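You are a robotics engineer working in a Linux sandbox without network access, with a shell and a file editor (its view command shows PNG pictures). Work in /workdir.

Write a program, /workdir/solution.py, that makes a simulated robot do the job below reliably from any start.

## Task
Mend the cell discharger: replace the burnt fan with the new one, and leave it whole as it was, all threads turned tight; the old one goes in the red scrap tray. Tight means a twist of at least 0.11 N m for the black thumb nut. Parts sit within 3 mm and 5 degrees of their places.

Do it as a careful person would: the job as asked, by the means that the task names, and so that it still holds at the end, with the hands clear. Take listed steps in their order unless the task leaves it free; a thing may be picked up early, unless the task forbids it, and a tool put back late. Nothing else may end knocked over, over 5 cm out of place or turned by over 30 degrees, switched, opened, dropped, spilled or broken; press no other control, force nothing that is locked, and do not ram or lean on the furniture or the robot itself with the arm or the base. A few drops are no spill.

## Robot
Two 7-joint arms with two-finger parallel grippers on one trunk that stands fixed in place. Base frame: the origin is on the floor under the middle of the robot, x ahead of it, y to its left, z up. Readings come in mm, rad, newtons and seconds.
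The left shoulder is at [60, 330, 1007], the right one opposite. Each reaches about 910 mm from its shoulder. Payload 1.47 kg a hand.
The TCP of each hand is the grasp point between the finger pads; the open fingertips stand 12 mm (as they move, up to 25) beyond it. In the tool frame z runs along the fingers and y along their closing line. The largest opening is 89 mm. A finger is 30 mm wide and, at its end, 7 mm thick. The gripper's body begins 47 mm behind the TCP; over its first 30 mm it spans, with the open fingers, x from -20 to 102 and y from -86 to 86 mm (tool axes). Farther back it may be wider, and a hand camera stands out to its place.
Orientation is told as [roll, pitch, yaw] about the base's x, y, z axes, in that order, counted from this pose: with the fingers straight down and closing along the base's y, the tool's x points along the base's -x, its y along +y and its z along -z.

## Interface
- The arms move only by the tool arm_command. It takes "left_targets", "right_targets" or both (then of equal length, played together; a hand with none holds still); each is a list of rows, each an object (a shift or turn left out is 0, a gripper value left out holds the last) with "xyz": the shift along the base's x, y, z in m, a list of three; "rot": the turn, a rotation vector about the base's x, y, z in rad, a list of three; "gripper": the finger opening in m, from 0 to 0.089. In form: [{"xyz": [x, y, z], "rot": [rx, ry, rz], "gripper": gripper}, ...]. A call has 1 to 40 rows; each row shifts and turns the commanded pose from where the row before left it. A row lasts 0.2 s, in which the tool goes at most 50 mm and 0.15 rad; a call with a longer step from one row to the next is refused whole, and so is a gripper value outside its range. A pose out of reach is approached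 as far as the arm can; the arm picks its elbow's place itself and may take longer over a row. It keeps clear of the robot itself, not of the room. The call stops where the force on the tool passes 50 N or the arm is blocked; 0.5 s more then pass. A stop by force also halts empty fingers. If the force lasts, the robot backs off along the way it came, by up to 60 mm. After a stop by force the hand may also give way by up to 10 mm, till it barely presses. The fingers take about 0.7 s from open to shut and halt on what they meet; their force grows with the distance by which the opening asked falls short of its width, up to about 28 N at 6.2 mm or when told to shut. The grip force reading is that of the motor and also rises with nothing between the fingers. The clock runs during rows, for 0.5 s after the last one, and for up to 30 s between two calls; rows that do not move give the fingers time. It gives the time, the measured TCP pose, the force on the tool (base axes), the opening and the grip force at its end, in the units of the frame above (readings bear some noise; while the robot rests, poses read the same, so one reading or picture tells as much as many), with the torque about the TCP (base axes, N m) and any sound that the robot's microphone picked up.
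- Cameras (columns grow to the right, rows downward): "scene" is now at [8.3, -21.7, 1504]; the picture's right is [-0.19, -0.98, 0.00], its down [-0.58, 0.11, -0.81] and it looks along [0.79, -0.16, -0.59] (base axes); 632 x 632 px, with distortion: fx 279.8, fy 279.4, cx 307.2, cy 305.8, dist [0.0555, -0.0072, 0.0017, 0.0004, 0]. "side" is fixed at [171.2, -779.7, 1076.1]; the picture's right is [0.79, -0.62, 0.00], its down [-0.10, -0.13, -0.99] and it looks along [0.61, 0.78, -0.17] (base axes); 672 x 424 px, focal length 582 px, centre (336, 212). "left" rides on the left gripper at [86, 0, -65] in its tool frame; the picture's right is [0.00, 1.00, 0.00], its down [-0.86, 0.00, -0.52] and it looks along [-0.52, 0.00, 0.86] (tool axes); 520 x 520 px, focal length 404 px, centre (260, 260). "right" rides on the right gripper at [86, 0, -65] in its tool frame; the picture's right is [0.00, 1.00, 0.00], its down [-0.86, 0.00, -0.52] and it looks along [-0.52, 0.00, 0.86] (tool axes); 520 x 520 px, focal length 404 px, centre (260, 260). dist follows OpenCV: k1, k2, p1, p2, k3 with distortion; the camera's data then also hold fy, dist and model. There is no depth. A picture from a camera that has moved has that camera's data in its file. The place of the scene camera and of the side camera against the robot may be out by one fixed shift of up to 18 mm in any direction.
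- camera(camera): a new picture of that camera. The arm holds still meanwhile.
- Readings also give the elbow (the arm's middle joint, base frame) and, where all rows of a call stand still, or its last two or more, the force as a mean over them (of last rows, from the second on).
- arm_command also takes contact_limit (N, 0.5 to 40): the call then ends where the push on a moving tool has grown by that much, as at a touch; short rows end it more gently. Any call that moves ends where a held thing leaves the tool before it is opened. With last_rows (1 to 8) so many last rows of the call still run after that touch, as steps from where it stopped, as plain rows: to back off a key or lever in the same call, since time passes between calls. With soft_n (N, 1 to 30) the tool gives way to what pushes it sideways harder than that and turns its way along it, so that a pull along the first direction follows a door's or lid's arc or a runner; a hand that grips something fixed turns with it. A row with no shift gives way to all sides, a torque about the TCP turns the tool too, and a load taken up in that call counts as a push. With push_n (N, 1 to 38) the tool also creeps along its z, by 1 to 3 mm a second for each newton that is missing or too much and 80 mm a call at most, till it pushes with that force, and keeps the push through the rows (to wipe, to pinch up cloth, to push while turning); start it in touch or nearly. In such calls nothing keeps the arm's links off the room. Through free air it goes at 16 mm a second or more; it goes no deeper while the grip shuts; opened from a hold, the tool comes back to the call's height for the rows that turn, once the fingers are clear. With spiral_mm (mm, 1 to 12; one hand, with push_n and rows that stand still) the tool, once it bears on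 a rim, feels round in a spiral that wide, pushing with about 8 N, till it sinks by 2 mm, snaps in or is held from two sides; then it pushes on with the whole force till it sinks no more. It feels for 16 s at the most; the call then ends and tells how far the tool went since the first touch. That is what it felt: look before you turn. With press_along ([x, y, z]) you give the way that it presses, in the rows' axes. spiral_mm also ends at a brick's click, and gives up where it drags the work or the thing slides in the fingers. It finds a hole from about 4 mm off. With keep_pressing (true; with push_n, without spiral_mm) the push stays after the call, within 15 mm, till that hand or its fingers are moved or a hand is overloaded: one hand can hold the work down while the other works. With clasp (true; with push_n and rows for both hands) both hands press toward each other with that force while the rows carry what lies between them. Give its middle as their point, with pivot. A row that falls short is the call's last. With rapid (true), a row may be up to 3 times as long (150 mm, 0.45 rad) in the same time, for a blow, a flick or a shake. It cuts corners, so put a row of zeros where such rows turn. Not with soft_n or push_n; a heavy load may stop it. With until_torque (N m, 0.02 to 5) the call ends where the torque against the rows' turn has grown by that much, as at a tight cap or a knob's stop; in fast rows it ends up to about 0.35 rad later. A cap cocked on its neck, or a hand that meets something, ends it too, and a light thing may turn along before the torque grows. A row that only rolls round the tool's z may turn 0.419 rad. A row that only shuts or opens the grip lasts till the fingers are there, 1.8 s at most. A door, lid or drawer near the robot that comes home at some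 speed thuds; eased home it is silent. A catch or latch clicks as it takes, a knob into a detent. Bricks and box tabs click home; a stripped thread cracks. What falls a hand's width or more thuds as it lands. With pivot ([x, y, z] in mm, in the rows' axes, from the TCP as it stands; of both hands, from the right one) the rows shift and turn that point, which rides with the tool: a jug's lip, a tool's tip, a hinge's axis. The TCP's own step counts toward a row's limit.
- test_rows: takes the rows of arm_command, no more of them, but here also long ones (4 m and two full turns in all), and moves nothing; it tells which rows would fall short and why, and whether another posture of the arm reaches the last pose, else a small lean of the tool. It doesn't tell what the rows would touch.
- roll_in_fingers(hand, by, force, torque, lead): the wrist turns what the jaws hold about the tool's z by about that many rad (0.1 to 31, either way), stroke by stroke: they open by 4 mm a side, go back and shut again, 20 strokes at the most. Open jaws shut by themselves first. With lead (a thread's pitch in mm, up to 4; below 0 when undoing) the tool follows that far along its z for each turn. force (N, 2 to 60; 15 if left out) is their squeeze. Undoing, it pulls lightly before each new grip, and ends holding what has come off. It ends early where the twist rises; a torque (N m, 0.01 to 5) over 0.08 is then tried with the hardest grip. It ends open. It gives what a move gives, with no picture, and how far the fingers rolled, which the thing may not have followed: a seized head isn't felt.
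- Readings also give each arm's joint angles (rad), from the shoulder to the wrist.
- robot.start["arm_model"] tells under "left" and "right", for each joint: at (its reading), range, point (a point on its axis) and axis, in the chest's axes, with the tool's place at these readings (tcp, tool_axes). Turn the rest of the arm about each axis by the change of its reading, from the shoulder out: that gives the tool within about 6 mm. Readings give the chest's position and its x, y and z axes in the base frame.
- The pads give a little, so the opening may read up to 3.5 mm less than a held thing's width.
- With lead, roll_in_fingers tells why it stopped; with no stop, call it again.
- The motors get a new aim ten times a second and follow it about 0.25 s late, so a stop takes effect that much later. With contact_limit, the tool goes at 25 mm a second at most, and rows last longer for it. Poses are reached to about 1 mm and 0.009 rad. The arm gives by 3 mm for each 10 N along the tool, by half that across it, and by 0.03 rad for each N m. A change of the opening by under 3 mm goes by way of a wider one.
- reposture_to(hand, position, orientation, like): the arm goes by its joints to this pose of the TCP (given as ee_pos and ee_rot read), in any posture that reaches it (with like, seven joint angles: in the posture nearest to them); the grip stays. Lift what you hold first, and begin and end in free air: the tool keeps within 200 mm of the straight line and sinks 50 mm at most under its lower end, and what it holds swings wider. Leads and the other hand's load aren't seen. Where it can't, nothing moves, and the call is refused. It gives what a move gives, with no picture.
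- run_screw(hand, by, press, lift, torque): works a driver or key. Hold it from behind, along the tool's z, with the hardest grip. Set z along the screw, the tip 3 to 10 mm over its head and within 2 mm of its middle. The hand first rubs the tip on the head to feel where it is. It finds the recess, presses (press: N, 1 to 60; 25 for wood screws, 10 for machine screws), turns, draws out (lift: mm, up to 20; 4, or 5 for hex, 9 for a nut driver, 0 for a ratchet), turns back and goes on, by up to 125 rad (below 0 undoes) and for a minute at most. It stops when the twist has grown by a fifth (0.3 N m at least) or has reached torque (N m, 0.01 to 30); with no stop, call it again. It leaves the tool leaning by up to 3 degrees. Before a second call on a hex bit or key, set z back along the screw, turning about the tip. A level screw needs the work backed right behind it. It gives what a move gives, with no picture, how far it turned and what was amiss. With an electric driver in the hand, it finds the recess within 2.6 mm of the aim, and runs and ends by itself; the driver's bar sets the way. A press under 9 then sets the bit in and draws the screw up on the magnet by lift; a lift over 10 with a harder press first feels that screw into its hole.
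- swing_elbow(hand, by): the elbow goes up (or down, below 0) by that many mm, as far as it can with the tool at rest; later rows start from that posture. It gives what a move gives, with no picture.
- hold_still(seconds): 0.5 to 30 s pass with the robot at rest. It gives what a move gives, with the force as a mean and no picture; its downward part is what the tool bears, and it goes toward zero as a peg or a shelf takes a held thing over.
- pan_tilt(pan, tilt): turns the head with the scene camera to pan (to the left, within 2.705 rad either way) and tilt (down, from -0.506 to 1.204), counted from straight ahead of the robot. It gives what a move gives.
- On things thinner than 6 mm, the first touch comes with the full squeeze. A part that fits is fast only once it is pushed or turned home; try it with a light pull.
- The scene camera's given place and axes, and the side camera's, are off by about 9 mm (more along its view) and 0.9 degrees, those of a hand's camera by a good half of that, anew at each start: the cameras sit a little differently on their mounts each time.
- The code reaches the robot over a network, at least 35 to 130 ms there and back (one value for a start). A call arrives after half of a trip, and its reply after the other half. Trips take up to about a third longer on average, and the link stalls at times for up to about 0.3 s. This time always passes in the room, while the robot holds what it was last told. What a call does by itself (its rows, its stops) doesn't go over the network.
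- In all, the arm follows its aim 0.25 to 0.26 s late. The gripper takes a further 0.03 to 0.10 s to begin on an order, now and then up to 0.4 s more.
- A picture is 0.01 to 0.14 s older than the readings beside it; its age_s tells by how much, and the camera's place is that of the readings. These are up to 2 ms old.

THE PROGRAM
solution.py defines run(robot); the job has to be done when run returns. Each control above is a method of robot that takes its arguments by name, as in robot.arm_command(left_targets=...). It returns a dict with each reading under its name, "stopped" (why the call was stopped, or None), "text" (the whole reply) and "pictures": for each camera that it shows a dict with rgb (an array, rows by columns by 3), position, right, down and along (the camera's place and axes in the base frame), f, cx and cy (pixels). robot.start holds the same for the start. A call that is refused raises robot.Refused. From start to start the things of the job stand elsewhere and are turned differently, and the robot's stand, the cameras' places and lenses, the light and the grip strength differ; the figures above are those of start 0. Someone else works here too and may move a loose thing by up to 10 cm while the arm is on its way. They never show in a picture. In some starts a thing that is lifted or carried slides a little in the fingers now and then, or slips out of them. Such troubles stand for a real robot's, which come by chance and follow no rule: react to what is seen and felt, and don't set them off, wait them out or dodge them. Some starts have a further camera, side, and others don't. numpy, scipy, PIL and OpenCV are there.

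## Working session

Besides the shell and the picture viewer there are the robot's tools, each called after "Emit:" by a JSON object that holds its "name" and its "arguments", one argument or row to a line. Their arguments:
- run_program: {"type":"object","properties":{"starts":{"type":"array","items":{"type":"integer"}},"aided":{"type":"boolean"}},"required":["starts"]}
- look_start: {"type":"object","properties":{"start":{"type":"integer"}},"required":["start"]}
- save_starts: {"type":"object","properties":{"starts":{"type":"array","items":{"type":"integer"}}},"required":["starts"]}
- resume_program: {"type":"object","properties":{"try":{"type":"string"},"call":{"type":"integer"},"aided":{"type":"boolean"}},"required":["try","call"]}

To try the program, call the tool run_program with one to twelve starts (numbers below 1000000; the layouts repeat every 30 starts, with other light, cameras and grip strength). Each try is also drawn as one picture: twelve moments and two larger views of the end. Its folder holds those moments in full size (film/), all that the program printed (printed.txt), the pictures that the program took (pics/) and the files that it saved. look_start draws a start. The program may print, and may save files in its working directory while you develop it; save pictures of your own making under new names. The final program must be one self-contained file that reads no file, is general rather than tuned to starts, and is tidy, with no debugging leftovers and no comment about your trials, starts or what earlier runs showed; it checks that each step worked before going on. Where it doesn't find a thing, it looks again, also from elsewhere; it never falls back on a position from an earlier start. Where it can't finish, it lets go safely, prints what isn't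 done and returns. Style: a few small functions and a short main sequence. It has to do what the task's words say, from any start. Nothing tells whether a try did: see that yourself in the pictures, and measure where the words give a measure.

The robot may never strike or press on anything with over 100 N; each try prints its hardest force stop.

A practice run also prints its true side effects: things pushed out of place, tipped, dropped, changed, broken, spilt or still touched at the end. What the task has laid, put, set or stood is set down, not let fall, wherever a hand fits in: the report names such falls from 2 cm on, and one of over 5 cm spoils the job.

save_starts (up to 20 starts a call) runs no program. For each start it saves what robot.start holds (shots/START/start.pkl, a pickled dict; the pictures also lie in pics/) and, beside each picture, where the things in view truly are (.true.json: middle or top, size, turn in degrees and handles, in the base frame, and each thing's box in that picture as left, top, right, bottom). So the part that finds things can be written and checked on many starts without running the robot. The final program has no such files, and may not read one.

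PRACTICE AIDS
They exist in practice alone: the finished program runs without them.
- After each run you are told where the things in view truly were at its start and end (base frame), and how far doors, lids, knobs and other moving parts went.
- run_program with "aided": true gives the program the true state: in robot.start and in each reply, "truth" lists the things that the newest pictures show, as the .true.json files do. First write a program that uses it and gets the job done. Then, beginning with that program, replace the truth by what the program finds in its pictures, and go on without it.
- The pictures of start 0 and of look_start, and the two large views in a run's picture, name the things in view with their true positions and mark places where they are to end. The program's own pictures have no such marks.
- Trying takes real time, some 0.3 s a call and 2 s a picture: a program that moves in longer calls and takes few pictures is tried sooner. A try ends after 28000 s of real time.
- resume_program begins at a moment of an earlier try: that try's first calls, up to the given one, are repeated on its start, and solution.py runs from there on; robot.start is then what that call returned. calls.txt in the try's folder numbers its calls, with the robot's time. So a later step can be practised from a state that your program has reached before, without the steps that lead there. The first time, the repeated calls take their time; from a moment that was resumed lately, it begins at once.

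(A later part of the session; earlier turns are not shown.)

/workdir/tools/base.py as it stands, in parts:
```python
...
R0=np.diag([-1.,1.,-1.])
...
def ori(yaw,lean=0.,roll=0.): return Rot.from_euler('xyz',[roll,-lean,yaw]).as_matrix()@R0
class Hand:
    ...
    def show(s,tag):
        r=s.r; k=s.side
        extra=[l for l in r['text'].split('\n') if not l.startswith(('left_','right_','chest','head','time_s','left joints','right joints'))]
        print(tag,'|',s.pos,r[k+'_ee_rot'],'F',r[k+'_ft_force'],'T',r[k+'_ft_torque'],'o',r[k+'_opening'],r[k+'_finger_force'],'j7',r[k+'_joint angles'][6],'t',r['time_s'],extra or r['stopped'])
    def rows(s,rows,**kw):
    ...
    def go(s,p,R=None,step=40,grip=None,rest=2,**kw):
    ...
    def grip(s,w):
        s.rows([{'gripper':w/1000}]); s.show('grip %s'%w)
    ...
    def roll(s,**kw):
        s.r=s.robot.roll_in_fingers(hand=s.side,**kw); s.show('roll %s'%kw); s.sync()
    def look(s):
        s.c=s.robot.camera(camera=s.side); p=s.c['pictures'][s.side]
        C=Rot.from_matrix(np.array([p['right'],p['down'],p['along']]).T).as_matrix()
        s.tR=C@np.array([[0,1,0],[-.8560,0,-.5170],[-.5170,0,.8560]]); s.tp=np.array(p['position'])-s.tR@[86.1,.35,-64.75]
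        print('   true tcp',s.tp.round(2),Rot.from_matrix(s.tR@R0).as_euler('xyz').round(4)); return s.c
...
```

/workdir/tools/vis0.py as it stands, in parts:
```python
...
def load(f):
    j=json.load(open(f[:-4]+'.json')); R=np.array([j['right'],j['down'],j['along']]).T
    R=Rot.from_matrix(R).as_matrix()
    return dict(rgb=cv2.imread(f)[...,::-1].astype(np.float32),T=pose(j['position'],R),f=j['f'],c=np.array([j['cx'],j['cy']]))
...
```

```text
TRUTH [{'name': 'cell discharger', 'centre': [689.0, -107.0, 798.0], 'size': [170.0, 110.0, 116.0], 'yaw': -68.0, 'tilt': 0, 'foot_top_z': [740.0, 856.0]}, {'name': 'new fan', 'centre': [564.0, -203.0, 750.0], 'size': [50.0, 50.0, 20.0], 'yaw': 3.0, 'tilt': 0, 'foot_top_z': [740.0, 760.0]}, {'name': 'dust filter', 'centre': [699.0, -131.0, 836.0], 'size': [53.0, 53.0, 8.0], 'yaw': -68.0, 'tilt': 0, 'foot_top_z': [832.0, 840.0]}, {'name': 'fan guard', 'centre': [699.0, -131.0, 844.0], 'size': [56.0, 56.0, 8.0], 'yaw': -68.0, 'tilt': 0, 'foot_top_z': [840.0, 848.0]}, {'name': 'black thumb nut', 'centre': [673.0, -119.0, 855.0], 'size': [20.0, 20.0, 14.0], 'yaw': -68.0, 'tilt': 0, 'foot_top_z': [848.0, 862.0]}, {'name': 'black thumb nut', 'centre': [725.0, -142.0, 855.0], 'size': [20.0, 20.0, 14.0], 'yaw': -68.0, 'tilt': 0, 'foot_top_z': [848.0, 862.0]}, {'name': 'burnt fan', 'centre': [699.0, -131.0, 822.0], 'size': [50.0, 50.0, 20.0], 'yaw': -68.0, 'tilt': 0, 'foot_top_z': [812.0, 832.0]}, {'name': 'scrap', 'top': [605.0, 94.0, 744.0], 'size': [104.0, 124.0], 'yaw': -103.0}, {'name': 'red scrap tray', 'centre': [605.0, 94.0, 754.0], 'size': [110.0, 130.0, 28.0], 'yaw': -103.0, 'tilt': 0, 'foot_top_z': [740.0, 768.0]}, {'name': 'discharger leaflet', 'centre': [899.0, -317.0, 873.0], 'size': [315.0, 193.0, 265.0], 'yaw': -90.0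, 'tilt': 0, 'foot_top_z': [740.0, 1005.0]}, {'name': 'new carbon filter', 'centre': [881.0, -36.0, 745.0], 'size': [134.0, 10.0, 182.0], 'yaw': 20.0, 'tilt': 90, 'foot_top_z': [740.0, 750.0]}]

start 57: the program ran to its end; ended at 52 s after 46 calls; force stops 0; side effects: none; picture: runs/008_start57/film.png
truly, at the start (base frame, mm): cell discharger middle [686.0, -109.0, 798.0], turned -72.0 degrees; new fan middle [551.0, -173.0, 750.0], turned -60.0 degrees; dust filter middle [694.0, -133.0, 836.0], turned -72.0 degrees; fan guard middle [694.0, -133.0, 844.0], turned -72.0 degrees; black thumb nut middle [669.0, -120.0, 855.0], turned -72.0 degrees; black thumb nut middle [719.0, -145.0, 855.0], turned -72.0 degrees; burnt fan middle [694.0, -133.0, 822.0], turned -72.0 degrees; scrap top [690.0, 142.0, 744.0], turned -101.0 degrees; red scrap tray middle [690.0, 142.0, 754.0], turned -101.0 degrees
truly, at the end (base frame, mm): cell discharger middle [686.0, -109.0, 798.0], turned -72.0 degrees; new fan middle [551.0, -173.0, 750.0], turned -60.0 degrees; dust filter middle [694.0, -133.0, 836.0], turned -72.0 degrees; fan guard middle [694.0, -133.0, 844.0], turned -72.0 degrees; black thumb nut middle [669.0, -120.0, 855.0], turned -72.0 degrees; black thumb nut middle [719.0, -145.0, 855.0], turned -72.0 degrees; burnt fan middle [694.0, -133.0, 822.0], turned -72.0 degrees; scrap top [690.0, 142.0, 744.0], turned -101.0 degrees; red scrap tray middle [690.0, 142.0, 754.0], turned -101.0 degrees; discharger leaflet middle [899.0, -267.0, 873.0], turned -90.0 degrees; new carbon filter middle [881.0, 14.0, 745.0], turned 20.0 degrees
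20.0, 20.0, 14.0], 'yaw': -72.0, 'tilt': 0, 'foot_top_z': [848.0, 862.0]}, {'name': 'black thumb nut', 'centre': [719.0, -145.0, 855.0], 'size': [20.0, 20.0, 14.0], 'yaw': -72.0, 'tilt': 0, 'foot_top_z': [848.0, 862.0]}, {'name': 'burnt fan', 'centre': [694.0, -133.0, 822.0], 'size': [50.0, 50.0, 20.0], 'yaw': -72.0, 'tilt': 0, 'foot_top_z': [812.0, 832.0]}, {'name': 'scrap', 'top': [690.0, 142.0, 744.0], 'size': [104.0, 124.0], 'yaw': -101.0}, {'name': 'red scrap tray', 'centre': [690.0, 142.0, 754.0], 'size': [110.0, 130.0, 28.0], 'yaw': -101.0, 'tilt': 0, 'foot_top_z': [740.0, 768.0]}, {'name': 'discharger leaflet', 'centre': [899.0, -267.0, 873.0], 'size': [315.0, 193.0, 265.0], 'yaw': -90.0, 'tilt': 0, 'foot_top_z': [740.0, 1005.0]}]
go [ 501. -173.  880.] | [ 500.9 -172.5  879. ] [-0.002, -0.052, -0.199] F [-0.2, 0.0, 0.5] T [0.0, -0.01, 0.0] o 88.8 0.1 j7 -2.616 t 51.6 None
   true tcp [ 500.94 -172.43  878.65] [-0.0015 -0.0524 -0.1981]
TRUTH [{'name': 'cell discharger', 'centre': [686.0, -109.0, 798.0], 'size': [170.0, 110.0, 116.0], 'yaw': -72.0, 'tilt': 0, 'foot_top_z': [740.0, 856.0]}, {'name': 'new fan', 'centre': [551.0, -173.0, 750.0], 'size': [50.0, 50.0, 20.0], 'yaw': -60.0, 'tilt': 0, 'foot_top_z': [740.0, 760.0]}, {'name': 'dust filter', 'centre': [694.0, -133.0, 836.0], 'size': [53.0, 53.0, 8.0], 'yaw': -72.0, 'tilt': 0, 'foot_top_z': [832.0, 840.0]}, {'name': 'fan guard', 'centre': [694.0, -133.0, 844.0], 'size': [56.0, 56.0, 8.0], 'yaw': -72.0, 'tilt': 0, 'foot_top_z': [840.0, 848.0]}, {'name': 'black thumb nut', 'centre': [669.0, -120.0, 855.0], 'size': [20.0, 20.0, 14.0], 'yaw': -72.0, 'tilt': 0, 'foot_top_z': [848.0, 862.0]}, {'name': 'black thumb nut', 'centre': [719.0, -145.0, 855.0], 'size': [20.0, 20.0, 14.0], 'yaw': -72.0, 'tilt': 0, 'foot_top_z':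 [848.0, 862.0]}, {'name': 'burnt fan', 'centre': [694.0, -133.0, 822.0], 'size': [50.0, 50.0, 20.0], 'yaw': -72.0, 'tilt': 0, 'foot_top_z': [812.0, 832.0]}, {'name': 'scrap', 'top': [690.0, 142.0, 744.0], 'size': [104.0, 124.0], 'yaw': -101.0}, {'name': 'red scrap tray', 'centre': [690.0, 142.0, 754.0], 'size': [110.0, 130.0, 28.0], 'yaw': -101.0, 'tilt': 0, 'foot_top_z': [740.0, 768.0]}, {'name': 'discharger leaflet', 'centre': [899.0, -267.0, 873.0], 'size': [315.0, 193.0, 265.0], 'yaw': -90.0, 'tilt': 0, 'foot_top_z': [740.0, 1005.0]}, {'name': 'new carbon filter', 'centre': [881.0, 14.0, 745.0], 'size': [134.0, 10.0, 182.0], 'yaw': 20.0, 'tilt': 90, 'foot_top_z': [740.0, 750.0]}]

start 58: the program ran to its end; ended at 48 s after 46 calls; force stops 0; side effects: none; picture: runs/008_start58/film.png
truly, at the start (base frame, mm): cell discharger middle [739.0, -208.0, 798.0], turned -100.0 degrees; new fan middle [688.0, -384.0, 750.0], turned -56.0 degrees; dust filter middle [735.0, -233.0, 836.0], turned -100.0 degrees; fan guard middle [735.0, -233.0, 844.0], turned -100.0 degrees; black thumb nut middle [719.0, -210.0, 855.0], turned -100.0 degrees; black thumb nut middle [751.0, -256.0, 855.0], turned -100.0 degrees; burnt fan middle [735.0, -233.0, 822.0], turned -100.0 degrees; scrap top [782.0, 12.0, 744.0], turned -81.0 degrees
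truly, at the end (base frame, mm): cell discharger middle [739.0, -208.0, 798.0], turned -100.0 degrees; new fan middle [688.0, -384.0, 750.0], turned -56.0 degrees; dust filter middle [735.0, -233.0, 836.0], turned -100.0 degrees; fan guard middle [735.0, -233.0, 844.0], turned -100.0 degrees; black thumb nut middle [719.0, -210.0, 855.0], turned -100.0 degrees; black thumb nut middle [751.0, -256.0, 855.0], turned -100.0 degrees; burnt fan middle [735.0, -233.0, 822.0], turned -100.0 degrees; scrap top [782.0, 12.0, 744.0], turned -81.0 degrees; discharger leaflet middle [999.0, -417.0, 873.0], turned -90.0 degrees; red scrap tray middle [782.0, 12.0, 754.0], turned -81.0 degrees
836.0], 'size': [53.0, 53.0, 8.0], 'yaw': -100.0, 'tilt': 0, 'foot_top_z': [832.0, 840.0]}, {'name': 'fan guard', 'centre': [735.0, -233.0, 844.0], 'size': [56.0, 56.0, 8.0], 'yaw': -100.0, 'tilt': 0, 'foot_top_z': [840.0, 848.0]}, {'name': 'black thumb nut', 'centre': [719.0, -210.0, 855.0], 'size': [20.0, 20.0, 14.0], 'yaw': -100.0, 'tilt': 0, 'foot_top_z': [848.0, 862.0]}, {'name': 'black thumb nut', 'centre': [751.0, -256.0, 855.0], 'size': [20.0, 20.0, 14.0], 'yaw': -100.0, 'tilt': 0, 'foot_top_z': [848.0, 862.0]}, {'name': 'burnt fan', 'centre': [735.0, -233.0, 822.0], 'size': [50.0, 50.0, 20.0], 'yaw': -100.0, 'tilt': 0, 'foot_top_z': [812.0, 832.0]}, {'name': 'scrap', 'top': [782.0, 12.0, 744.0], 'size': [104.0, 124.0], 'yaw': -81.0}, {'name': 'discharger leaflet', 'centre': [999.0, -417.0, 873.0], 'size': [315.0, 193.0, 265.0], 'yaw': -90.0, 'tilt': 0, 'foot_top_z': [740.0, 1005.0]}]
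go [ 638. -384.  880.] | [ 632.8 -383.   888.1] [0.06, 0.072, 1.198] F [0.5, -0.4, 0.6] T [0.0, 0.0, 0.0] o 89.1 0.1 j7 1.29 t 48.4 None
   true tcp [ 633.13 -384.22  888.21] [0.0592 0.0721 1.1969]
TRUTH [{'name': 'cell discharger', 'centre': [739.0, -208.0, 798.0], 'size': [170.0, 110.0, 116.0], 'yaw': -100.0, 'tilt': 0, 'foot_top_z': [740.0, 856.0]}, {'name': 'new fan', 'centre': [688.0, -384.0, 750.0], 'size': [50.0, 50.0, 20.0], 'yaw': -56.0, 'tilt': 0, 'foot_top_z': [740.0, 760.0]}, {'name': 'dust filter', 'centre': [735.0, -233.0, 836.0], 'size': [53.0, 53.0, 8.0], 'yaw': -100.0, 'tilt': 0, 'foot_top_z': [832.0, 840.0]}, {'name': 'fan guard', 'centre': [735.0, -233.0, 844.0], 'size': [56.0, 56.0, 8.0], 'yaw': -100.0, 'tilt': 0, 'foot_top_z': [840.0, 848.0]}, {'name': 'black thumb nut', 'centre': [719.0, -210.0, 855.0], 'size': [20.0, 20.0, 14.0], 'yaw': -100.0, 'tilt': 0, 'foot_top_z': [848.0, 862.0]}, {'name': 'black thumb nut', 'centre': [751.0, -256.0, 855.0], 'size': [20.0, 20.0, 14.0], 'yaw': -100.0, 'tilt': 0, 'foot_top_z': [848.0, 862.0]}, {'name': 'burnt fan', 'centre': [735.0, -233.0, 822.0], 'size': [50.0, 50.0, 20.0], 'yaw': -100.0, 'tilt': 0, 'foot_top_z': [812.0, 832.0]}, {'name': 'scrap', 'top': [782.0, 12.0, 744.0], 'size': [104.0, 124.0], 'yaw': -81.0}, {'name': 'discharger leaflet', 'centre': [999.0, -417.0, 873.0], 'size': [315.0, 193.0, 265.0], 'yaw': -90.0, 'tilt': 0, 'foot_top_z': [740.0, 1005.0]}, {'name': 'red scrap tray', 'centre': [782.0, 12.0, 754.0], 'size': [110.0, 130.0, 28.0], 'yaw': -81.0, 'tilt': 0, 'foot_top_z': [740.0, 768.0]}]

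start 40: the program ran to its end; ended at 52 s after 46 calls; force stops 0; side effects: none; picture: runs/008_start40/film.png
truly, at the start (base frame, mm): cell discharger middle [676.0, -41.0, 798.0], turned -113.0 degrees; new fan middle [694.0, -268.0, 750.0], turned -171.0 degrees; dust filter middle [667.0, -64.0, 836.0], turned -113.0 degrees; fan guard middle [667.0, -64.0, 844.0], turned -113.0 degrees; black thumb nut middle [656.0, -37.0, 855.0], turned -113.0 degrees; black thumb nut middle [677.0, -90.0, 855.0], turned -113.0 degrees; burnt fan middle [667.0, -64.0, 822.0], turned -113.0 degrees; scrap top [722.0, 169.0, 744.0], turned -93.0 degrees; red scrap tray middle [722.0, 169.0, 754.0], turned -93.0 degrees
truly, at the end (base frame, mm): cell discharger middle [676.0, -41.0, 798.0], turned -113.0 degrees; new fan middle [694.0, -268.0, 750.0], turned -171.0 degrees; dust filter middle [667.0, -64.0, 836.0], turned -113.0 degrees; fan guard middle [667.0, -64.0, 844.0], turned -113.0 degrees; black thumb nut middle [656.0, -37.0, 855.0], turned -113.0 degrees; black thumb nut middle [677.0, -90.0, 855.0], turned -113.0 degrees; burnt fan middle [667.0, -64.0, 822.0], turned -113.0 degrees; scrap top [722.0, 169.0, 744.0], turned -93.0 degrees; discharger leaflet middle [949.0, -267.0, 873.0], turned -90.0 degrees; new carbon filter middle [931.0, 14.0, 745.0], turned 20.0 degrees
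 [53.0, 53.0, 8.0], 'yaw': -113.0, 'tilt': 0, 'foot_top_z': [832.0, 840.0]}, {'name': 'fan guard', 'centre': [667.0, -64.0, 844.0], 'size': [56.0, 56.0, 8.0], 'yaw': -113.0, 'tilt': 0, 'foot_top_z': [840.0, 848.0]}, {'name': 'black thumb nut', 'centre': [656.0, -37.0, 855.0], 'size': [20.0, 20.0, 14.0], 'yaw': -113.0, 'tilt': 0, 'foot_top_z': [848.0, 862.0]}, {'name': 'black thumb nut', 'centre': [677.0, -90.0, 855.0], 'size': [20.0, 20.0, 14.0], 'yaw': -113.0, 'tilt': 0, 'foot_top_z': [848.0, 862.0]}, {'name': 'burnt fan', 'centre': [667.0, -64.0, 822.0], 'size': [50.0, 50.0, 20.0], 'yaw': -113.0, 'tilt': 0, 'foot_top_z': [812.0, 832.0]}, {'name': 'scrap', 'top': [722.0, 169.0, 744.0], 'size': [104.0, 124.0], 'yaw': -93.0}, {'name': 'discharger leaflet', 'centre': [949.0, -267.0, 873.0], 'size': [315.0, 193.0, 265.0], 'yaw': -90.0, 'tilt': 0, 'foot_top_z': [740.0, 1005.0]}]
go [ 644. -268.  880.] | [ 643.2 -266.9  879.7] [0.0, -0.053, -0.199] F [-0.7, -0.5, 0.0] T [0.01, -0.02, 0.01] o 88.8 0.0 j7 -3.06 t 51.9 None
   true tcp [ 643.2  -266.96  879.62] [ 1.000e-04 -5.320e-02 -1.984e-01]
TRUTH [{'name': 'cell discharger', 'centre': [676.0, -41.0, 798.0], 'size': [170.0, 110.0, 116.0], 'yaw': -113.0, 'tilt': 0, 'foot_top_z': [740.0, 856.0]}, {'name': 'new fan', 'centre': [694.0, -268.0, 750.0], 'size': [50.0, 50.0, 20.0], 'yaw': -171.0, 'tilt': 0, 'foot_top_z': [740.0, 760.0]}, {'name': 'dust filter', 'centre': [667.0, -64.0, 836.0], 'size': [53.0, 53.0, 8.0], 'yaw': -113.0, 'tilt': 0, 'foot_top_z': [832.0, 840.0]}, {'name': 'fan guard', 'centre': [667.0, -64.0, 844.0], 'size': [56.0, 56.0, 8.0], 'yaw': -113.0, 'tilt': 0, 'foot_top_z': [840.0, 848.0]}, {'name': 'black thumb nut', 'centre': [656.0, -37.0, 855.0], 'size': [20.0, 20.0, 14.0], 'yaw': -113.0, 'tilt': 0, 'foot_top_z':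 [848.0, 862.0]}, {'name': 'black thumb nut', 'centre': [677.0, -90.0, 855.0], 'size': [20.0, 20.0, 14.0], 'yaw': -113.0, 'tilt': 0, 'foot_top_z': [848.0, 862.0]}, {'name': 'burnt fan', 'centre': [667.0, -64.0, 822.0], 'size': [50.0, 50.0, 20.0], 'yaw': -113.0, 'tilt': 0, 'foot_top_z': [812.0, 832.0]}, {'name': 'scrap', 'top': [722.0, 169.0, 744.0], 'size': [104.0, 124.0], 'yaw': -93.0}, {'name': 'discharger leaflet', 'centre': [949.0, -267.0, 873.0], 'size': [315.0, 193.0, 265.0], 'yaw': -90.0, 'tilt': 0, 'foot_top_z': [740.0, 1005.0]}, {'name': 'new carbon filter', 'centre': [931.0, 14.0, 745.0], 'size': [134.0, 10.0, 182.0], 'yaw': 20.0, 'tilt': 90, 'foot_top_z': [740.0, 750.0]}]
```

```bash
cd /workdir; ls runs
```

```text
003_start0
004_start0
005_start0
006_start0
007_start0
008_start32
008_start33
008_start34
008_start40
008_start44
008_start48
008_start50
008_start52
008_start54
008_start56
008_start57
008_start58
```

```bash
cd /workdir; grep -v 'TRUTH\|true tcp' runs/008_start34/printed.txt | sed 's/F \[.*j7/j7/' | cut -c1-330 | sed -n '5,13p'; grep -h POS runs/008_start3[23]/printed.txt runs/008_start5[02]/printed.txt | tr -d ' '; grep -h 'short\|stopped' runs/008*/printed.txt | sed 's/F \[.*j7/j7/' | cut -c1-300 | head -12
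```

```text
go [ 698. -228.  895.] | [ 698.  -227.6  894.1] [0.002, 0.0, -0.197] j7 3.002 t 10.9 None
go [ 698. -228.  895.] | [ 698.2 -227.7  894.8] [0.0, -0.349, -0.004] j7 2.627 t 12.6 None
go [ 698. -228.  895.] | [ 698.5 -227.7  895.6] [0.3, -0.101, -0.2] j7 2.791 t 14.2 None
go [ 698. -228.  895.] | [ 698.1 -227.5  894.9] [0.237, -0.047, -0.443] j7 3.065 t 15.3 ['right hand out of reach, approached as far as the arm can: row 3 (row 3: joint 7 at its end (1 is at the shoulder); short by 0.0 mm and 0.14 rad)']
go [ 698. -228.  895.] | [ 698.3 -227.7  895.2] [0.239, -0.047, -0.442] j7 3.063 t 16.1 ['right hand out of reach, approached as far as the arm can: row 1 (row 1: joint 7 at its end (1 is at the shoulder); short by 0.0 mm and 0.122 rad)']
go [ 698. -228.  895.] | [ 698.3 -227.7  895.2] [0.239, -0.049, -0.442] j7 3.063 t 17.0 ['right hand out of reach, approached as far as the arm can: row 1 (row 1: joint 7 at its end (1 is at the shoulder); short by 0.0 mm and 0.14 rad)']
go [ 698. -228.  895.] | [ 698.6 -227.7  895.3] [0.075, 0.262, 1.044] j7 2.009 t 20.1 None
go [ 698. -228.  885.] | [ 697.6 -227.8  885.3] [0.073, 0.262, 2.045] j7 0.824 t 22.7 None
POS [[-0.3, 0.3, 0.3], [-0.3, 0.2, 0.3], [0.7, 0.3, 0.3], [0.6, 0.2, 0.3], [0.6, 0.2, 0.3], [0.6, 0.2, 0.3], [0.6, 0.2, 0.3], [0.6, 0.2, 0.3], [0.6, 0.2, 0.3], [-0.4, 0.2, 0.5], [0.6, 0.0, 0.4], [-0.3, 0.3, 0.4], [-0.1, 0.1, -1.9], [0.1, 0.2, -4.2], [-0.1, 0.4, -6.8], [0.1, 0.3, -8.5], [-0.3, 0.0, -6.2], [-0.2, 0.2, -3.9], [-0.3
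POS[[-0.2,-0.1,0.5],[-0.2,-0.1,0.5],[-0.2,-0.1,0.5],[-0.2,-0.1,0.5],[-0.2,-0.1,0.5],[-0.2,-0.1,0.5],[-0.2,-0.1,0.5],[-0.2,-0.1,0.5],[-0.4,-0.1,-0.8],[-0.3,-0.1,-0.6],[0.1,-0.1,-0.4],[0.2,0.0,0.0],[-0.7,0.2,-2.2],[0.4,0.0,-4.1],[0.8,0.0,-6.0],[-0.3,0.1,-8.3],[-0.1,0.0,-5.9],[0.0,0.4,-3.5],[0.0,0.1,-1.9],[0.1,0.1,-0.3]]
POS[[0.0,0.5,1.2],[0.2,0.5,0.9],[-0.1,0.4,-0.1],[-0.1,0.4,0.0],[-0.1,0.4,0.0],[-0.1,0.4,0.0],[-0.1,0.4,0.0],[-0.1,0.4,0.0],[1.1,0.5,0.0],[0.0,0.4,0.2],[0.9,0.3,0.3],[-0.1,0.5,0.3],[0.0,0.5,-1.9],[0.1,0.5,-4.3],[0.2,0.2,-5.5],[0.1,0.0,-7.6],[0.0,-0.1,-5.0],[0.1,0.0,-3.9],[0.1,0.0,-1.6],[-0.3,0.0,0.4]]
POS[[-0.1,0.0,0.4],[-0.1,0.0,0.4],[-0.1,0.0,0.4],[-0.1,0.0,0.4],[-0.1,0.0,0.4],[0.0,-0.1,-0.6],[0.0,-0.1,-0.5],[0.0,-0.1,-0.5],[0.1,-0.1,-0.5],[0.0,-0.1,-0.5],[0.7,0.0,-0.6],[0.7,0.1,-0.4],[0.2,0.3,-2.2],[0.0,0.0,-4.8],[0.3,-0.2,-5.9],[0.2,-0.2,-8.0],[0.1,-0.4,-5.3],[0.0,-0.6,-4.5],[0.2,-0.5,-1.8],[-0.2,-0.6,0.4]]
POS[[0.4,-0.9,1.1],[0.4,-0.9,1.0],[0.3,-1.1,-0.5],[0.2,-2.0,-0.1],[0.2,-2.0,-0.1],[0.2,-2.0,-0.2],[1.5,-0.8,0.3],[0.3,-0.9,0.1],[0.3,-0.9,0.1],[0.3,-0.9,0.1],[0.3,-0.9,0.1],[-0.5,-0.5,0.1],[0.1,-0.8,-1.4],[0.3,-0.9,-2.6],[-0.7,-0.9,-5.2],[-0.4,-0.7,-8.4],[0.2,-0.3,-6.1],[0.4,-0.2,-3.5],[0.6,-0.4,-1.6],[0.3,-1.8,0.1]]
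go [ 698. -228.  895.] | [ 698.1 -227.5  894.9] [0.237, -0.047, -0.443] j7 3.065 t 15.3 ['right hand out of reach, approached as far as the arm can: row 3 (row 3: joint 7 at its end (1 is at the shoulder); short by 0.0 mm and 0.14 rad)']
go [ 698. -228.  895.] | [ 698.3 -227.7  895.2] [0.239, -0.047, -0.442] j7 3.063 t 16.1 ['right hand out of reach, approached as far as the arm can: row 1 (row 1: joint 7 at its end (1 is at the shoulder); short by 0.0 mm and 0.122 rad)']
go [ 698. -228.  895.] | [ 698.3 -227.7  895.2] [0.239, -0.049, -0.442] j7 3.063 t 17.0 ['right hand out of reach, approached as far as the arm can: row 1 (row 1: joint 7 at its end (1 is at the shoulder); short by 0.0 mm and 0.14 rad)']
go [ 660. -264.  895.] | [ 659.4 -263.8  895.8] [0.206, -0.028, -0.55] j7 3.063 t 16.4 ['right hand out of reach, approached as far as the arm can: row 4 (row 4: joint 7 at its end (1 is at the shoulder); short by 0.0 mm and 0.14 rad)']
go [ 660. -264.  895.] | [ 659.3 -264.7  896.3] [0.207, -0.033, -0.552] j7 3.058 t 17.3 ['right hand out of reach, approached as far as the arm can: row 1 (row 1: joint 7 at its end (1 is at the shoulder); short by 1.0 mm and 0.122 rad)']
go [ 660. -264.  895.] | [ 659.2 -264.6  896.1] [0.207, -0.032, -0.552] j7 3.058 t 18.2 ['right hand out of reach, approached as far as the arm can: row 1 (row 1: joint 7 at its end (1 is at the shoulder); short by 0.0 mm and 0.14 rad)']
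go [ 735. -233.  895.] | [ 733.3 -232.5  897.6] [0.253, -0.058, -0.382] j7 3.058 t 15.7 ['right hand out of reach, approached as far as the arm can: row 2 (row 2: joint 7 at its end (1 is at the shoulder); short by 0.0 mm and 0.07 rad)']
go [ 735. -233.  895.] | [ 733.3 -232.2  897.7] [0.253, -0.059, -0.384] j7 3.06 t 16.6 ['right hand out of reach, approached as far as the arm can: row 1 (row 1: joint 7 at its end (1 is at the shoulder); short by 0.0 mm and 0.122 rad)']
go [ 735. -233.  895.] | [ 733.3 -232.2  897.7] [0.253, -0.059, -0.384] j7 3.06 t 17.4 ['right hand out of reach, approached as far as the arm can: row 1 (row 1: joint 7 at its end (1 is at the shoulder); short by 0.0 mm and 0.14 rad)']
go [ 735. -233.  895.] | [ 731.7 -233.1  897.5] [0.108, 0.085, 0.42] j7 2.681 t 19.5 ['right hand out of reach, approached as far as the arm can: row 7 (row 7: the arm is stretched; short by 1.0 mm and 0.14 rad)']
go [ 735. -233.  885.] | [ 729.3 -232.   892.9] [0.103, 0.08, 0.798] j7 2.306 t 22.1 ['right hand out of reach, approached as far as the arm can: row 4 (row 4: joint 3 at its end (1 is at the shoulder); short by 2.0 mm and 0.122 rad)']
```

```bash
cd /workdir; sed -i 's/^        print(tag,/        log(tag,/; s/^        print(.   true tcp/        log('"'"'   true tcp/' tools/base.py; cat >> tools/base.py <<'E'
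def log(*a):
    with open('log.txt','a') as f: print(*a,file=f)
E
cat tools/base.py > solution.py; cat >> solution.py <<'E'
def run(robot):
    H=Hand(robot,'right')
    def turn(p,yaw,lean=0):
        y0=Rot.from_matrix(H.cR@R0).as_euler('xyz')[2]
        H.go(p,ori(yaw,lean))
    def at(p,R=None):
        H.go(p,R)
        for i in range(2):
            e=np.array(p)-H.pos
            if np.linalg.norm(e)>.8: H.go(H.cp+e*.8,rest=1)
    H.go(H.cp+[0,0,3],ori(-1.8)); H.go(H.cp,ori(-3.22)); at([694,-103.7,876.5]); H.look()
    for k in range(5):
        H.roll(by=-31,force=30,lead=-.7)
        if H.r['right_opening']<22: break
    H.go(H.cp+[0,0,15],step=3); H.look()
    Y=ori(-3.22)
    H.go([600,-330,H.cp[2]+10]); H.go([600,-330,785],Y); H.look()
    H.go([600,-330,760],step=2,contact_limit=3,rest=0); H.grip(34); H.go(H.cp+[0,0,40]); H.look(); H.go(H.cp+[0,0,100],grip=75)
    g=np.array([675.7,-82.2])
    for name,top,w,spot in (('guard',848,56,(680,-250)),('filter',840,53,(690,-370))):
        H.go([*g,900],Y,grip=w+16); H.look()
        at([*g,top-6.5+22]); H.look(); H.grip(0); H.look()
        H.go(H.cp+[0,0,30],step=2); H.look()
        H.go([*spot,H.cp[2]]); H.look(); H.go([*spot,775]); H.look()
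        H.go([*spot,750],step=2,contact_limit=3,rest=0); H.grip(w+14); H.go(H.cp+[0,0,30]); H.look(); H.go([*spot,900]); H.look()
    H.go([*g,900],Y,grip=70); H.look()
    R=ori(-3.22,-.5)
    at(np.array([*g,812+2+7.2])-R[:,2]*23,R); H.look(); H.grip(0); H.look()
    H.go(H.cp+[0,0,56],step=2); H.look()
    H.go([690,120,H.cp[2]],ori(-2.6,-.5)); H.look()
    H.go([690,120,800]); H.look()
    H.go([690,120,760],step=2,contact_limit=3,rest=0); H.grip(62); H.look(); H.go(H.cp+[0,0,130]); H.look()
    for y in (-3.22,-1.65,-4.8):
        if y<-4: H.go([*g,910],ori(-3.22))
        H.go([*g,910],ori(y)); H.look()
    H.go([*g,910],ori(-3.22))
    H.go([770,-269,900],ori(-3.4,-.3)); H.look(); H.go([780,-269,830]); H.look()
E
tail -2 runs/007_start0/calls.txt
```

```text
112 296.0 s arm_command
113 296.1 s camera
```

Emit:
{"name": "resume_program", "arguments": {
  "try": "runs/007_start0",
  "call": 112
}}

```text
start 0: the program ran to its end; ended at 560 s after 90 calls; force stops 3, the hardest at 68 N; side effects: dc guard is still touched; picture: runs/009_start0/film.png
truly, at the start (base frame, mm): cell discharger middle [678.0, -58.0, 798.0], turned -95.0 degrees; new fan middle [793.0, -269.0, 750.0], turned 75.0 degrees; dust filter middle [676.0, -83.0, 836.0], turned -95.0 degrees; fan guard middle [676.0, -83.0, 844.0], turned -95.0 degrees; black thumb nut middle [658.0, -61.0, 855.0], turned -95.0 degrees; black thumb nut middle [694.0, -104.0, 855.0], turned -95.0 degrees; burnt fan middle [676.0, -83.0, 822.0], turned -95.0 degrees; scrap top [703.0, 132.0, 744.0], turned -68.0 degrees; red scrap tray middle [703.0, 132.0, 754.0], turned -68.0 degrees
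truly, at the end (base frame, mm): cell discharger middle [687.0, -190.0, 798.0], turned -117.0 degrees; new fan middle [793.0, -269.0, 750.0], turned 75.0 degrees; dust filter middle [676.0, -213.0, 836.0], turned -117.0 degrees; fan guard middle [677.0, -213.0, 845.0], turned -117.0 degrees; black thumb nut middle [598.0, -271.0, 747.0], turned -51.0 degrees; black thumb nut middle [600.0, -331.0, 747.0], turned -54.0 degrees; burnt fan middle [676.0, -213.0, 822.0], turned -117.0 degrees; scrap top [703.0, 132.0, 744.0], turned -68.0 degrees; discharger leaflet middle [949.0, -267.0, 873.0], turned -90.0 degrees; new carbon filter middle [931.0, 14.0, 745.0], turned 20.0 degrees; red scrap tray middle [703.0, 132.0, 754.0], turned -68.0 degrees
```

```bash
cd /workdir; d=$(ls -d runs/* | tail -1); ls $d; grep -v 'true tcp' $d/log.txt | sed 's/T \[[^]]*\]//; s/; the commanded pose.*//; s/np.float64//g' | cut -c1-260 | grep -v '^go.*None$' 
```

```text
calls.txt
film
film.png
log.txt
pics
printed.txt
solution.py
roll {'by': -31, 'force': 30, 'lead': -0.7} | [ 693.6 -104.2  878.4] [-0.007, 0.003, 0.263] F [0.6, 0.7, 0.2]  o 30.8 0.1 j7 -2.852 t 370.2 ['fingers rolled: -16.057', 'strokes: 6']
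roll {'by': -31, 'force': 30, 'lead': -0.7} | [ 694.4 -104.5  880. ] [0.0, -0.005, 0.087] F [-0.7, 0.2, -0.9]  o 30.8 0.0 j7 -2.691 t 442.9 ['fingers rolled: -15.533', 'strokes: 6']
roll {'by': -31, 'force': 30, 'lead': -0.7} | [ 694.8 -103.5  885.2] [-0.005, -0.002, 0.084] F [1.0, -1.4, -0.7]  o 19.9 27.7 j7 -2.69 t 473.0 ['fingers rolled: -6.283', 'strokes: 3', 'stopped: it has come off its thread and is still held']
go [ 600 -330  785] | [ 600.  -331.9  885.3] [-0.005, 0.003, 0.688] F [0.1, -0.7, 0.3]  o 19.9 27.5 j7 -3.065 t 479.5 ['right hand out of reach, approached as far as the arm can: row 5 (row 5: joint 7 at its end (1 is at the shoulder); short by 3.0 mm and 0.07
grip 34 | [ 599.9 -330.7  859.9] [-0.007, 0.003, 0.688] F [-1.1, -0.1, 0.1]  o 34.2 0.1 j7 -3.061 t 483.9 None
go [ 600. -330.  900.] | [ 598.9 -329.   976.9] [0.001, 0.002, 0.68] F [-0.1, 0.3, -0.6]  o 74.9 0.0 j7 -3.058 t 486.5 ['right hand out of reach, approached as far as the arm can: row 3 (row 3: joint 7 at its end (1 is at the shoulder); short by 25.0 mm and 0.
grip 0 | [677.2 -81.9 869.2] [-0.002, 0.002, 0.679] F [2.8, 0.3, 4.0]  o 60.1 27.5 j7 -2.953 t 494.4 None
go [ 680.  -250.   821.2] | [ 681.3 -213.8  895.2] [0.0, 0.004, 0.679] F [1.1, -0.6, -12.9]  o 60.1 28.2 j7 -3.06 t 500.9 ['right hand out of reach, approached as far as the arm can: row 4 (row 4: joint 7 at its end (1 is at the shoulder); short by 3.0 mm and 
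go [ 680 -250  750] | [ 681.6 -213.   869. ] [0.002, -0.007, 0.679] F [2.8, -0.8, -6.5]  o 60.1 27.7 j7 -3.047 t 503.8 ["stopped in row 3 (right hand): the force on the tool changed by as much as was asked
grip 70 | [ 680.1 -214.9  868.7] [0.003, 0.006, 0.68] F [0.5, 0.2, 0.5]  o 69.6 0.1 j7 -3.051 t 505.6 None
go [ 680 -250  900] | [ 679.1 -222.7  898.9] [0.004, 0.003, 0.681] F [0.0, -0.1, -0.2]  o 69.6 0.1 j7 -3.067 t 507.8 ['right hand out of reach, approached as far as the arm can: row 1 (row 1: joint 7 at its end (1 is at the shoulder); short by 28.0 mm and 0.0 
go [675.7 -82.2 900. ] | [ 679.2 -223.2  899. ] [0.001, 0.005, 0.679] F [-0.3, 0.5, 0.1]  o 69.6 0.0 j7 -3.067 t 508.7 ['right hand out of reach, approached as far as the arm can: row 1 (row 1: joint 7 at its end (1 is at the shoulder); short by 9.0 mm and 0.1
go [672.3  27.6 847.3] | [ 681.7 -213.8  866.3] [-0.007, -0.007, 0.667] F [1.2, 0.5, 3.0]  o 69.0 0.3 j7 -3.032 t 511.4 ['stops so far: 1, the hardest at 50 N', 'stopped in row 2 (right hand): the force on the tool passed its limit at 50 N (the readings are fr
go [ 676.9 -108.5  857.7] | [ 677.7 -117.1  864.9] [-0.03, -0.002, 0.651] F [2.3, -10.4, 14.8]  o 71.5 8.7 j7 -2.916 t 513.3 ['stops so far: 1, the hardest at 50 N']
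grip 0 | [ 681.4 -120.8  867.9] [-0.035, -0.009, 0.641] F [9.3, -14.9, 17.5]  o 60.7 28.0 j7 -2.915 t 515.4 ['stops so far: 1, the hardest at 50 N']
go [ 676.9 -108.5  887.7] | [ 684.1 -122.2  872.9] [-0.019, -0.004, 0.644] F [5.1, -10.6, 5.5]  o 3.3 25.6 j7 -2.939 t 517.6 ['stops so far: 1, the hardest at 50 N', 'stopped in row 8 (right hand): the held thing left the tool
go [ 690.  -370.   872.9] | [ 682.  -240.3  872.8] [-0.005, -0.014, 0.658] F [3.3, 8.0, 4.4]  o 3.3 25.7 j7 -3.056 t 519.2 ['right hand out of reach, approached as far as the arm can: row 4 (row 4: joint 7 at its end (1 is at the shoulder); short by 7.0 mm and
go [ 690 -370  775] | [ 682.  -240.4  872.8] [-0.003, -0.017, 0.66] F [-5.1, -1.3, 4.3]  o 3.3 25.7 j7 -3.056 t 520.4 ['stops so far: 2, the hardest at 68 N', 'stopped in row 3 (right hand): the force on the tool passed its limit at 68 N (the readings are from
go [ 690 -370  750] | [ 682.1 -240.3  872.8] [-0.004, -0.014, 0.659] F [-7.1, -1.6, 5.2]  o 3.3 25.5 j7 -3.06 t 521.6 ['stops so far: 2, the hardest at 68 N', "stopped in row 2 (right hand): the force on the tool changed by as much as was asked
grip 67 | [ 682.1 -240.7  872.8] [-0.002, -0.012, 0.66] F [0.4, 0.5, -0.7]  o 66.5 0.0 j7 -3.061 t 523.4 ['stops so far: 2, the hardest at 68 N']
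go [ 682.1 -240.3  902.8] | [ 682.  -239.9  899.4] [-0.007, -0.026, 0.66] F [0.0, 0.0, 0.2]  o 66.5 0.0 j7 -3.061 t 524.6 ['stops so far: 2, the hardest at 68 N']
go [ 690 -370  900] | [ 680.4 -249.9  898.6] [-0.007, -0.024, 0.653] F [0.6, -0.1, -0.1]  o 66.5 0.1 j7 -3.063 t 525.6 ['right hand out of reach, approached as far as the arm can: row 1 (row 1: joint 7 at its end (1 is at the shoulder); short by 22.0 mm and 0.
go [675.7 -82.2 900. ] | [ 680.5 -250.4  898.1] [-0.007, -0.024, 0.651] F [-0.8, -0.7, -0.7]  o 69.6 0.1 j7 -3.063 t 526.6 ['right hand out of reach, approached as far as the arm can: row 1 (row 1: joint 7 at its end (1 is at the shoulder); short by 16.0 mm an
go [664.7 -81.3 841.4] | [ 670.1 -247.6  844.4] [-0.361, -0.394, 0.724] F [2.2, 2.9, 5.7]  o 74.1 0.9 j7 -2.779 t 529.0 ['stops so far: 2, the hardest at 68 N']
go [660.4  51.7 839. ] | [ 668.  -120.4  840. ] [-0.368, -0.395, 0.724] F [1.0, -6.3, 3.6]  o 76.5 6.4 j7 -2.592 t 530.6 ['stops so far: 2, the hardest at 68 N']
go [657.8  82.9 840.1] | [666.8 -88.  840.9] [-0.364, -0.392, 0.723] F [4.3, -3.3, 3.7]  o 74.4 2.8 j7 -2.56 t 532.3 ['stops so far: 2, the hardest at 68 N']
grip 0 | [670.  -89.5 849.7] [-0.368, -0.398, 0.721] F [7.1, -3.2, 14.3]  o 31.4 18.9 j7 -2.562 t 536.2 ['stops so far: 2, the hardest at 68 N']
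go [657.8  82.9 896.1] | [669.4 -90.2 853.4] [-0.361, -0.393, 0.717] F [3.4, -1.5, -0.1]  o 31.4 18.4 j7 -2.567 t 538.9 ['stops so far: 2, the hardest at 68 N', 'stopped in row 10 (right hand): the held thing left the tool
go [690.  120.  853.4] | [672.3 -39.4 853.7] [-0.58, -0.152, 1.4] F [0.5, 0.6, -0.4]  o 31.4 18.6 j7 -3.065 t 541.6 ['right hand out of reach, approached as far as the arm can: row 6 (row 6: joint 7 at its end (1 is at the shoulder); short by 8.0 mm and 0.105 
go [690 120 800] | [673.6 -39.2 808. ] [-0.572, -0.147, 1.398] F [-1.6, -1.8, 11.0]  o 31.4 19.0 j7 -3.009 t 543.2 ['stops so far: 2, the hardest at 68 N']
go [690 120 760] | [673.3 -39.4 808.3] [-0.578, -0.148, 1.402] F [-0.2, -0.5, 1.2]  o 31.4 18.9 j7 -3.002 t 544.4 ['stops so far: 2, the hardest at 68 N', "stopped in row 2 (right hand): the force on the tool changed by as much as was asked
grip 62 | [672.8 -39.5 809.1] [-0.583, -0.152, 1.403] F [-0.3, -0.4, 3.5]  o 63.2 0.1 j7 -2.993 t 545.5 ['stops so far: 2, the hardest at 68 N']
go [673.3 -39.4 938.3] | [671.9 -38.1 857.1] [-0.585, -0.152, 1.401] F [0.5, 0.1, 1.1]  o 61.5 0.1 j7 -3.065 t 547.4 ['right hand out of reach, approached as far as the arm can: row 2 (row 2: joint 7 at its end (1 is at the shoulder); short by 17.0 mm and 0.0 
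go [675.7 -82.2 910. ] | [671.8 -38.1 857. ] [-0.585, -0.152, 1.401] F [0.7, 0.8, 1.0]  o 61.5 0.1 j7 -3.065 t 548.3 ['right hand out of reach, approached as far as the arm can: row 1 (row 1: joint 7 at its end (1 is at the shoulder); short by 4.0 mm and 0.14 
go [675.7 -82.2 910. ] | [671.8 -38.1 857. ] [-0.585, -0.152, 1.401] F [-0.3, -0.6, 0.6]  o 61.5 0.1 j7 -3.065 t 549.3 ['right hand out of reach, approached as far as the arm can: row 1 (row 1: joint 7 at its end (1 is at the shoulder); short by 0.0 mm and 0.1
go [675.7 -82.2 910. ] | [670.8 -39.7 857.5] [-0.583, -0.155, 0.008] F [0.7, -0.2, -0.3]  o 61.5 0.0 j7 -2.388 t 552.4 ['right hand out of reach, approached as far as the arm can: row 12 (row 12: the arm is stretched; short by 0.0 mm and 0.122 rad)', 'stops so
go [675.7 -82.2 910. ] | [671.2 -39.8 857.8] [-0.583, -0.157, 0.01] F [0.3, -0.4, -0.2]  o 61.5 0.1 j7 -2.388 t 553.2 ['right hand out of reach, approached as far as the arm can: row 1 (row 1: the arm is stretched; short by 1.0 mm and 0.14 rad)', 'stops so far
go [675.7 -82.2 910. ] | [669.9 -39.3 857.5] [-0.588, -0.157, 1.41] F [0.4, 0.4, -0.6]  o 61.5 0.0 j7 -3.058 t 556.3 ['right hand out of reach, approached as far as the arm can: row 11 (row 11: joint 7 at its end (1 is at the shoulder); short by 0.0 mm and 0.0
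go [ 770 -269  900] | [ 760.8 -204.5  870.8] [-0.848, -0.185, 1.299] F [-10.3, 15.2, 33.0]  o 64.7 7.4 j7 -2.843 t 558.5 ['stops so far: 2, the hardest at 68 N']
go [ 780 -269  830] | [ 763.1 -203.   870.3] [-0.831, -0.185, 1.307] F [0.6, 2.1, -0.4]  o 67.0 0.1 j7 -2.88 t 559.6 ['stops so far: 3, the hardest at 68 N', 'stopped in row 2 (right hand): the force on the tool passed its limit at 54 N (the readings are from 
```

```bash
cd /workdir; cat > tools/kin.py <<'E'
import pickle,numpy as np
from scipy.spatial.transform import Rotation as Rot
from scipy.optimize import least_squares
d=pickle.load(open('/workdir/shots/0/start.pkl','rb')); m=d['arm_model']['right']
def fk(q):
    R=np.eye(3); t=np.zeros(3); pts=[]
    for a,p,at,x in zip(m['axis'],m['point'],m['at'],q):
        p=np.array(p); r=Rot.from_rotvec(np.array(a)*(x-at)).as_matrix(); pts.append(R@p+t+[0,0,1007])
        t=t+R@(p-r@p); R=R@r
    return R@m['tcp']+t+[0,0,1007],R@np.array(m['tool_axes']).T,pts
R0=np.diag([-1.,1,-1])
def ik(p,R,q0=(0,.6,0,1.3,0,1.3,0)):
    f=lambda q:np.r_[fk(q)[0]-p,200*Rot.from_matrix(fk(q)[1]@R.T).as_rotvec(),q[2]*5]
    s=least_squares(f,q0,bounds=np.array(m['range']).T); return s.x.round(2),np.linalg.norm(s.fun[:6]).round(1)
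if __name__=='__main__':
    for p,yaw,lean in (([676,-83,890],np.pi,0),([737,-168,895],np.pi,0),([737,-168,920],np.pi,0),([650,-200,1000],np.pi,.5),([680,-200,1050],np.pi,.5),([600,-300,770],np.pi,0),([550,-170,770],np.pi,0),([778,-64,770],np.pi+.35,.25),([722,169,775],np.pi+.64,.5),([620,-230,950],np.pi,.0)):
        print(p,lean,ik(np.array(p,float),Rot.from_euler('yz',[lean,yaw]).as_matrix()@R0))
    import glob
    o=[]
    for s in range(30):
        d=pickle.load(open(f'/workdir/shots/{s}/start.pkl','rb'))
        for k in('left','right'):
            a=d['arm_model'][k]; Rt=np.array(a['tool_axes']).T; p=d['pictures'][k]
            o.append(np.r_[Rt.T@(p['position']-np.array(d[k+'_ee_pos'])),Rt.T@p['along']*1000])
    print(np.mean(o,0).round(2),np.std(o,0).round(2))
E
python3 tools/kin.py; cat runs/009_start0/calls.txt | sed -n '113,126p'
```

```text
[676, -83, 890] 0 (array([ 0.38,  0.76,  0.  ,  1.17, -0.  ,  1.21,  0.38]), np.float64(0.0))
[737, -168, 895] 0 (array([ 0.23,  0.95,  0.  ,  0.82, -0.  ,  1.37,  0.23]), np.float64(0.0))
[737, -168, 920] 0 (array([ 0.23,  0.97,  0.  ,  0.72, -0.  ,  1.45,  0.23]), np.float64(0.0))
[650, -200, 1000] 0.5 (array([ 0.24,  0.12,  0.  ,  1.98, -0.22,  0.56,  0.4 ]), np.float64(0.0))
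[680, -200, 1050] 0.5 (array([ 0.23,  0.18,  0.  ,  1.77, -0.17,  0.71,  0.34]), np.float64(0.0))
[600, -300, 770] 0 (array([ 0.06,  0.52,  0.  ,  1.95, -0.  ,  0.67,  0.06]), np.float64(0.0))
[550, -170, 770] 0 (array([ 0.32,  0.45,  0.  ,  2.06, -0.  ,  0.63,  0.32]), np.float64(0.0))
[778, -64, 770] 0.25 (array([ 0.36,  1.17,  0.  ,  0.87, -0.  ,  0.86,  0.01]), np.float64(0.0))
[722, 169, 775] 0.5 (array([ 0.65,  1.37,  0.  ,  0.58, -0.01,  0.68,  0.01]), np.float64(0.0))
[620, -230, 950] 0.0 (array([ 0.18,  0.34,  0.  ,  1.64, -0.  ,  1.15,  0.18]), np.float64(0.0))
[ 8.6270e+01  5.0000e-02 -6.4820e+01 -5.1694e+02 -2.1000e-01  8.5603e+02] [0.41 0.42 0.26 0.85 0.96 0.52]
113 299.4 s arm_command
114 302.7 s arm_command
115 303.9 s arm_command
116 304.9 s arm_command
117 305.9 s arm_command
118 306.1 s camera
119 370.2 s roll_in_fingers
120 442.9 s roll_in_fingers
121 473.0 s roll_in_fingers
122 475.1 s arm_command
123 475.2 s camera
124 477.6 s arm_command
125 479.5 s arm_command
126 479.6 s camera
```

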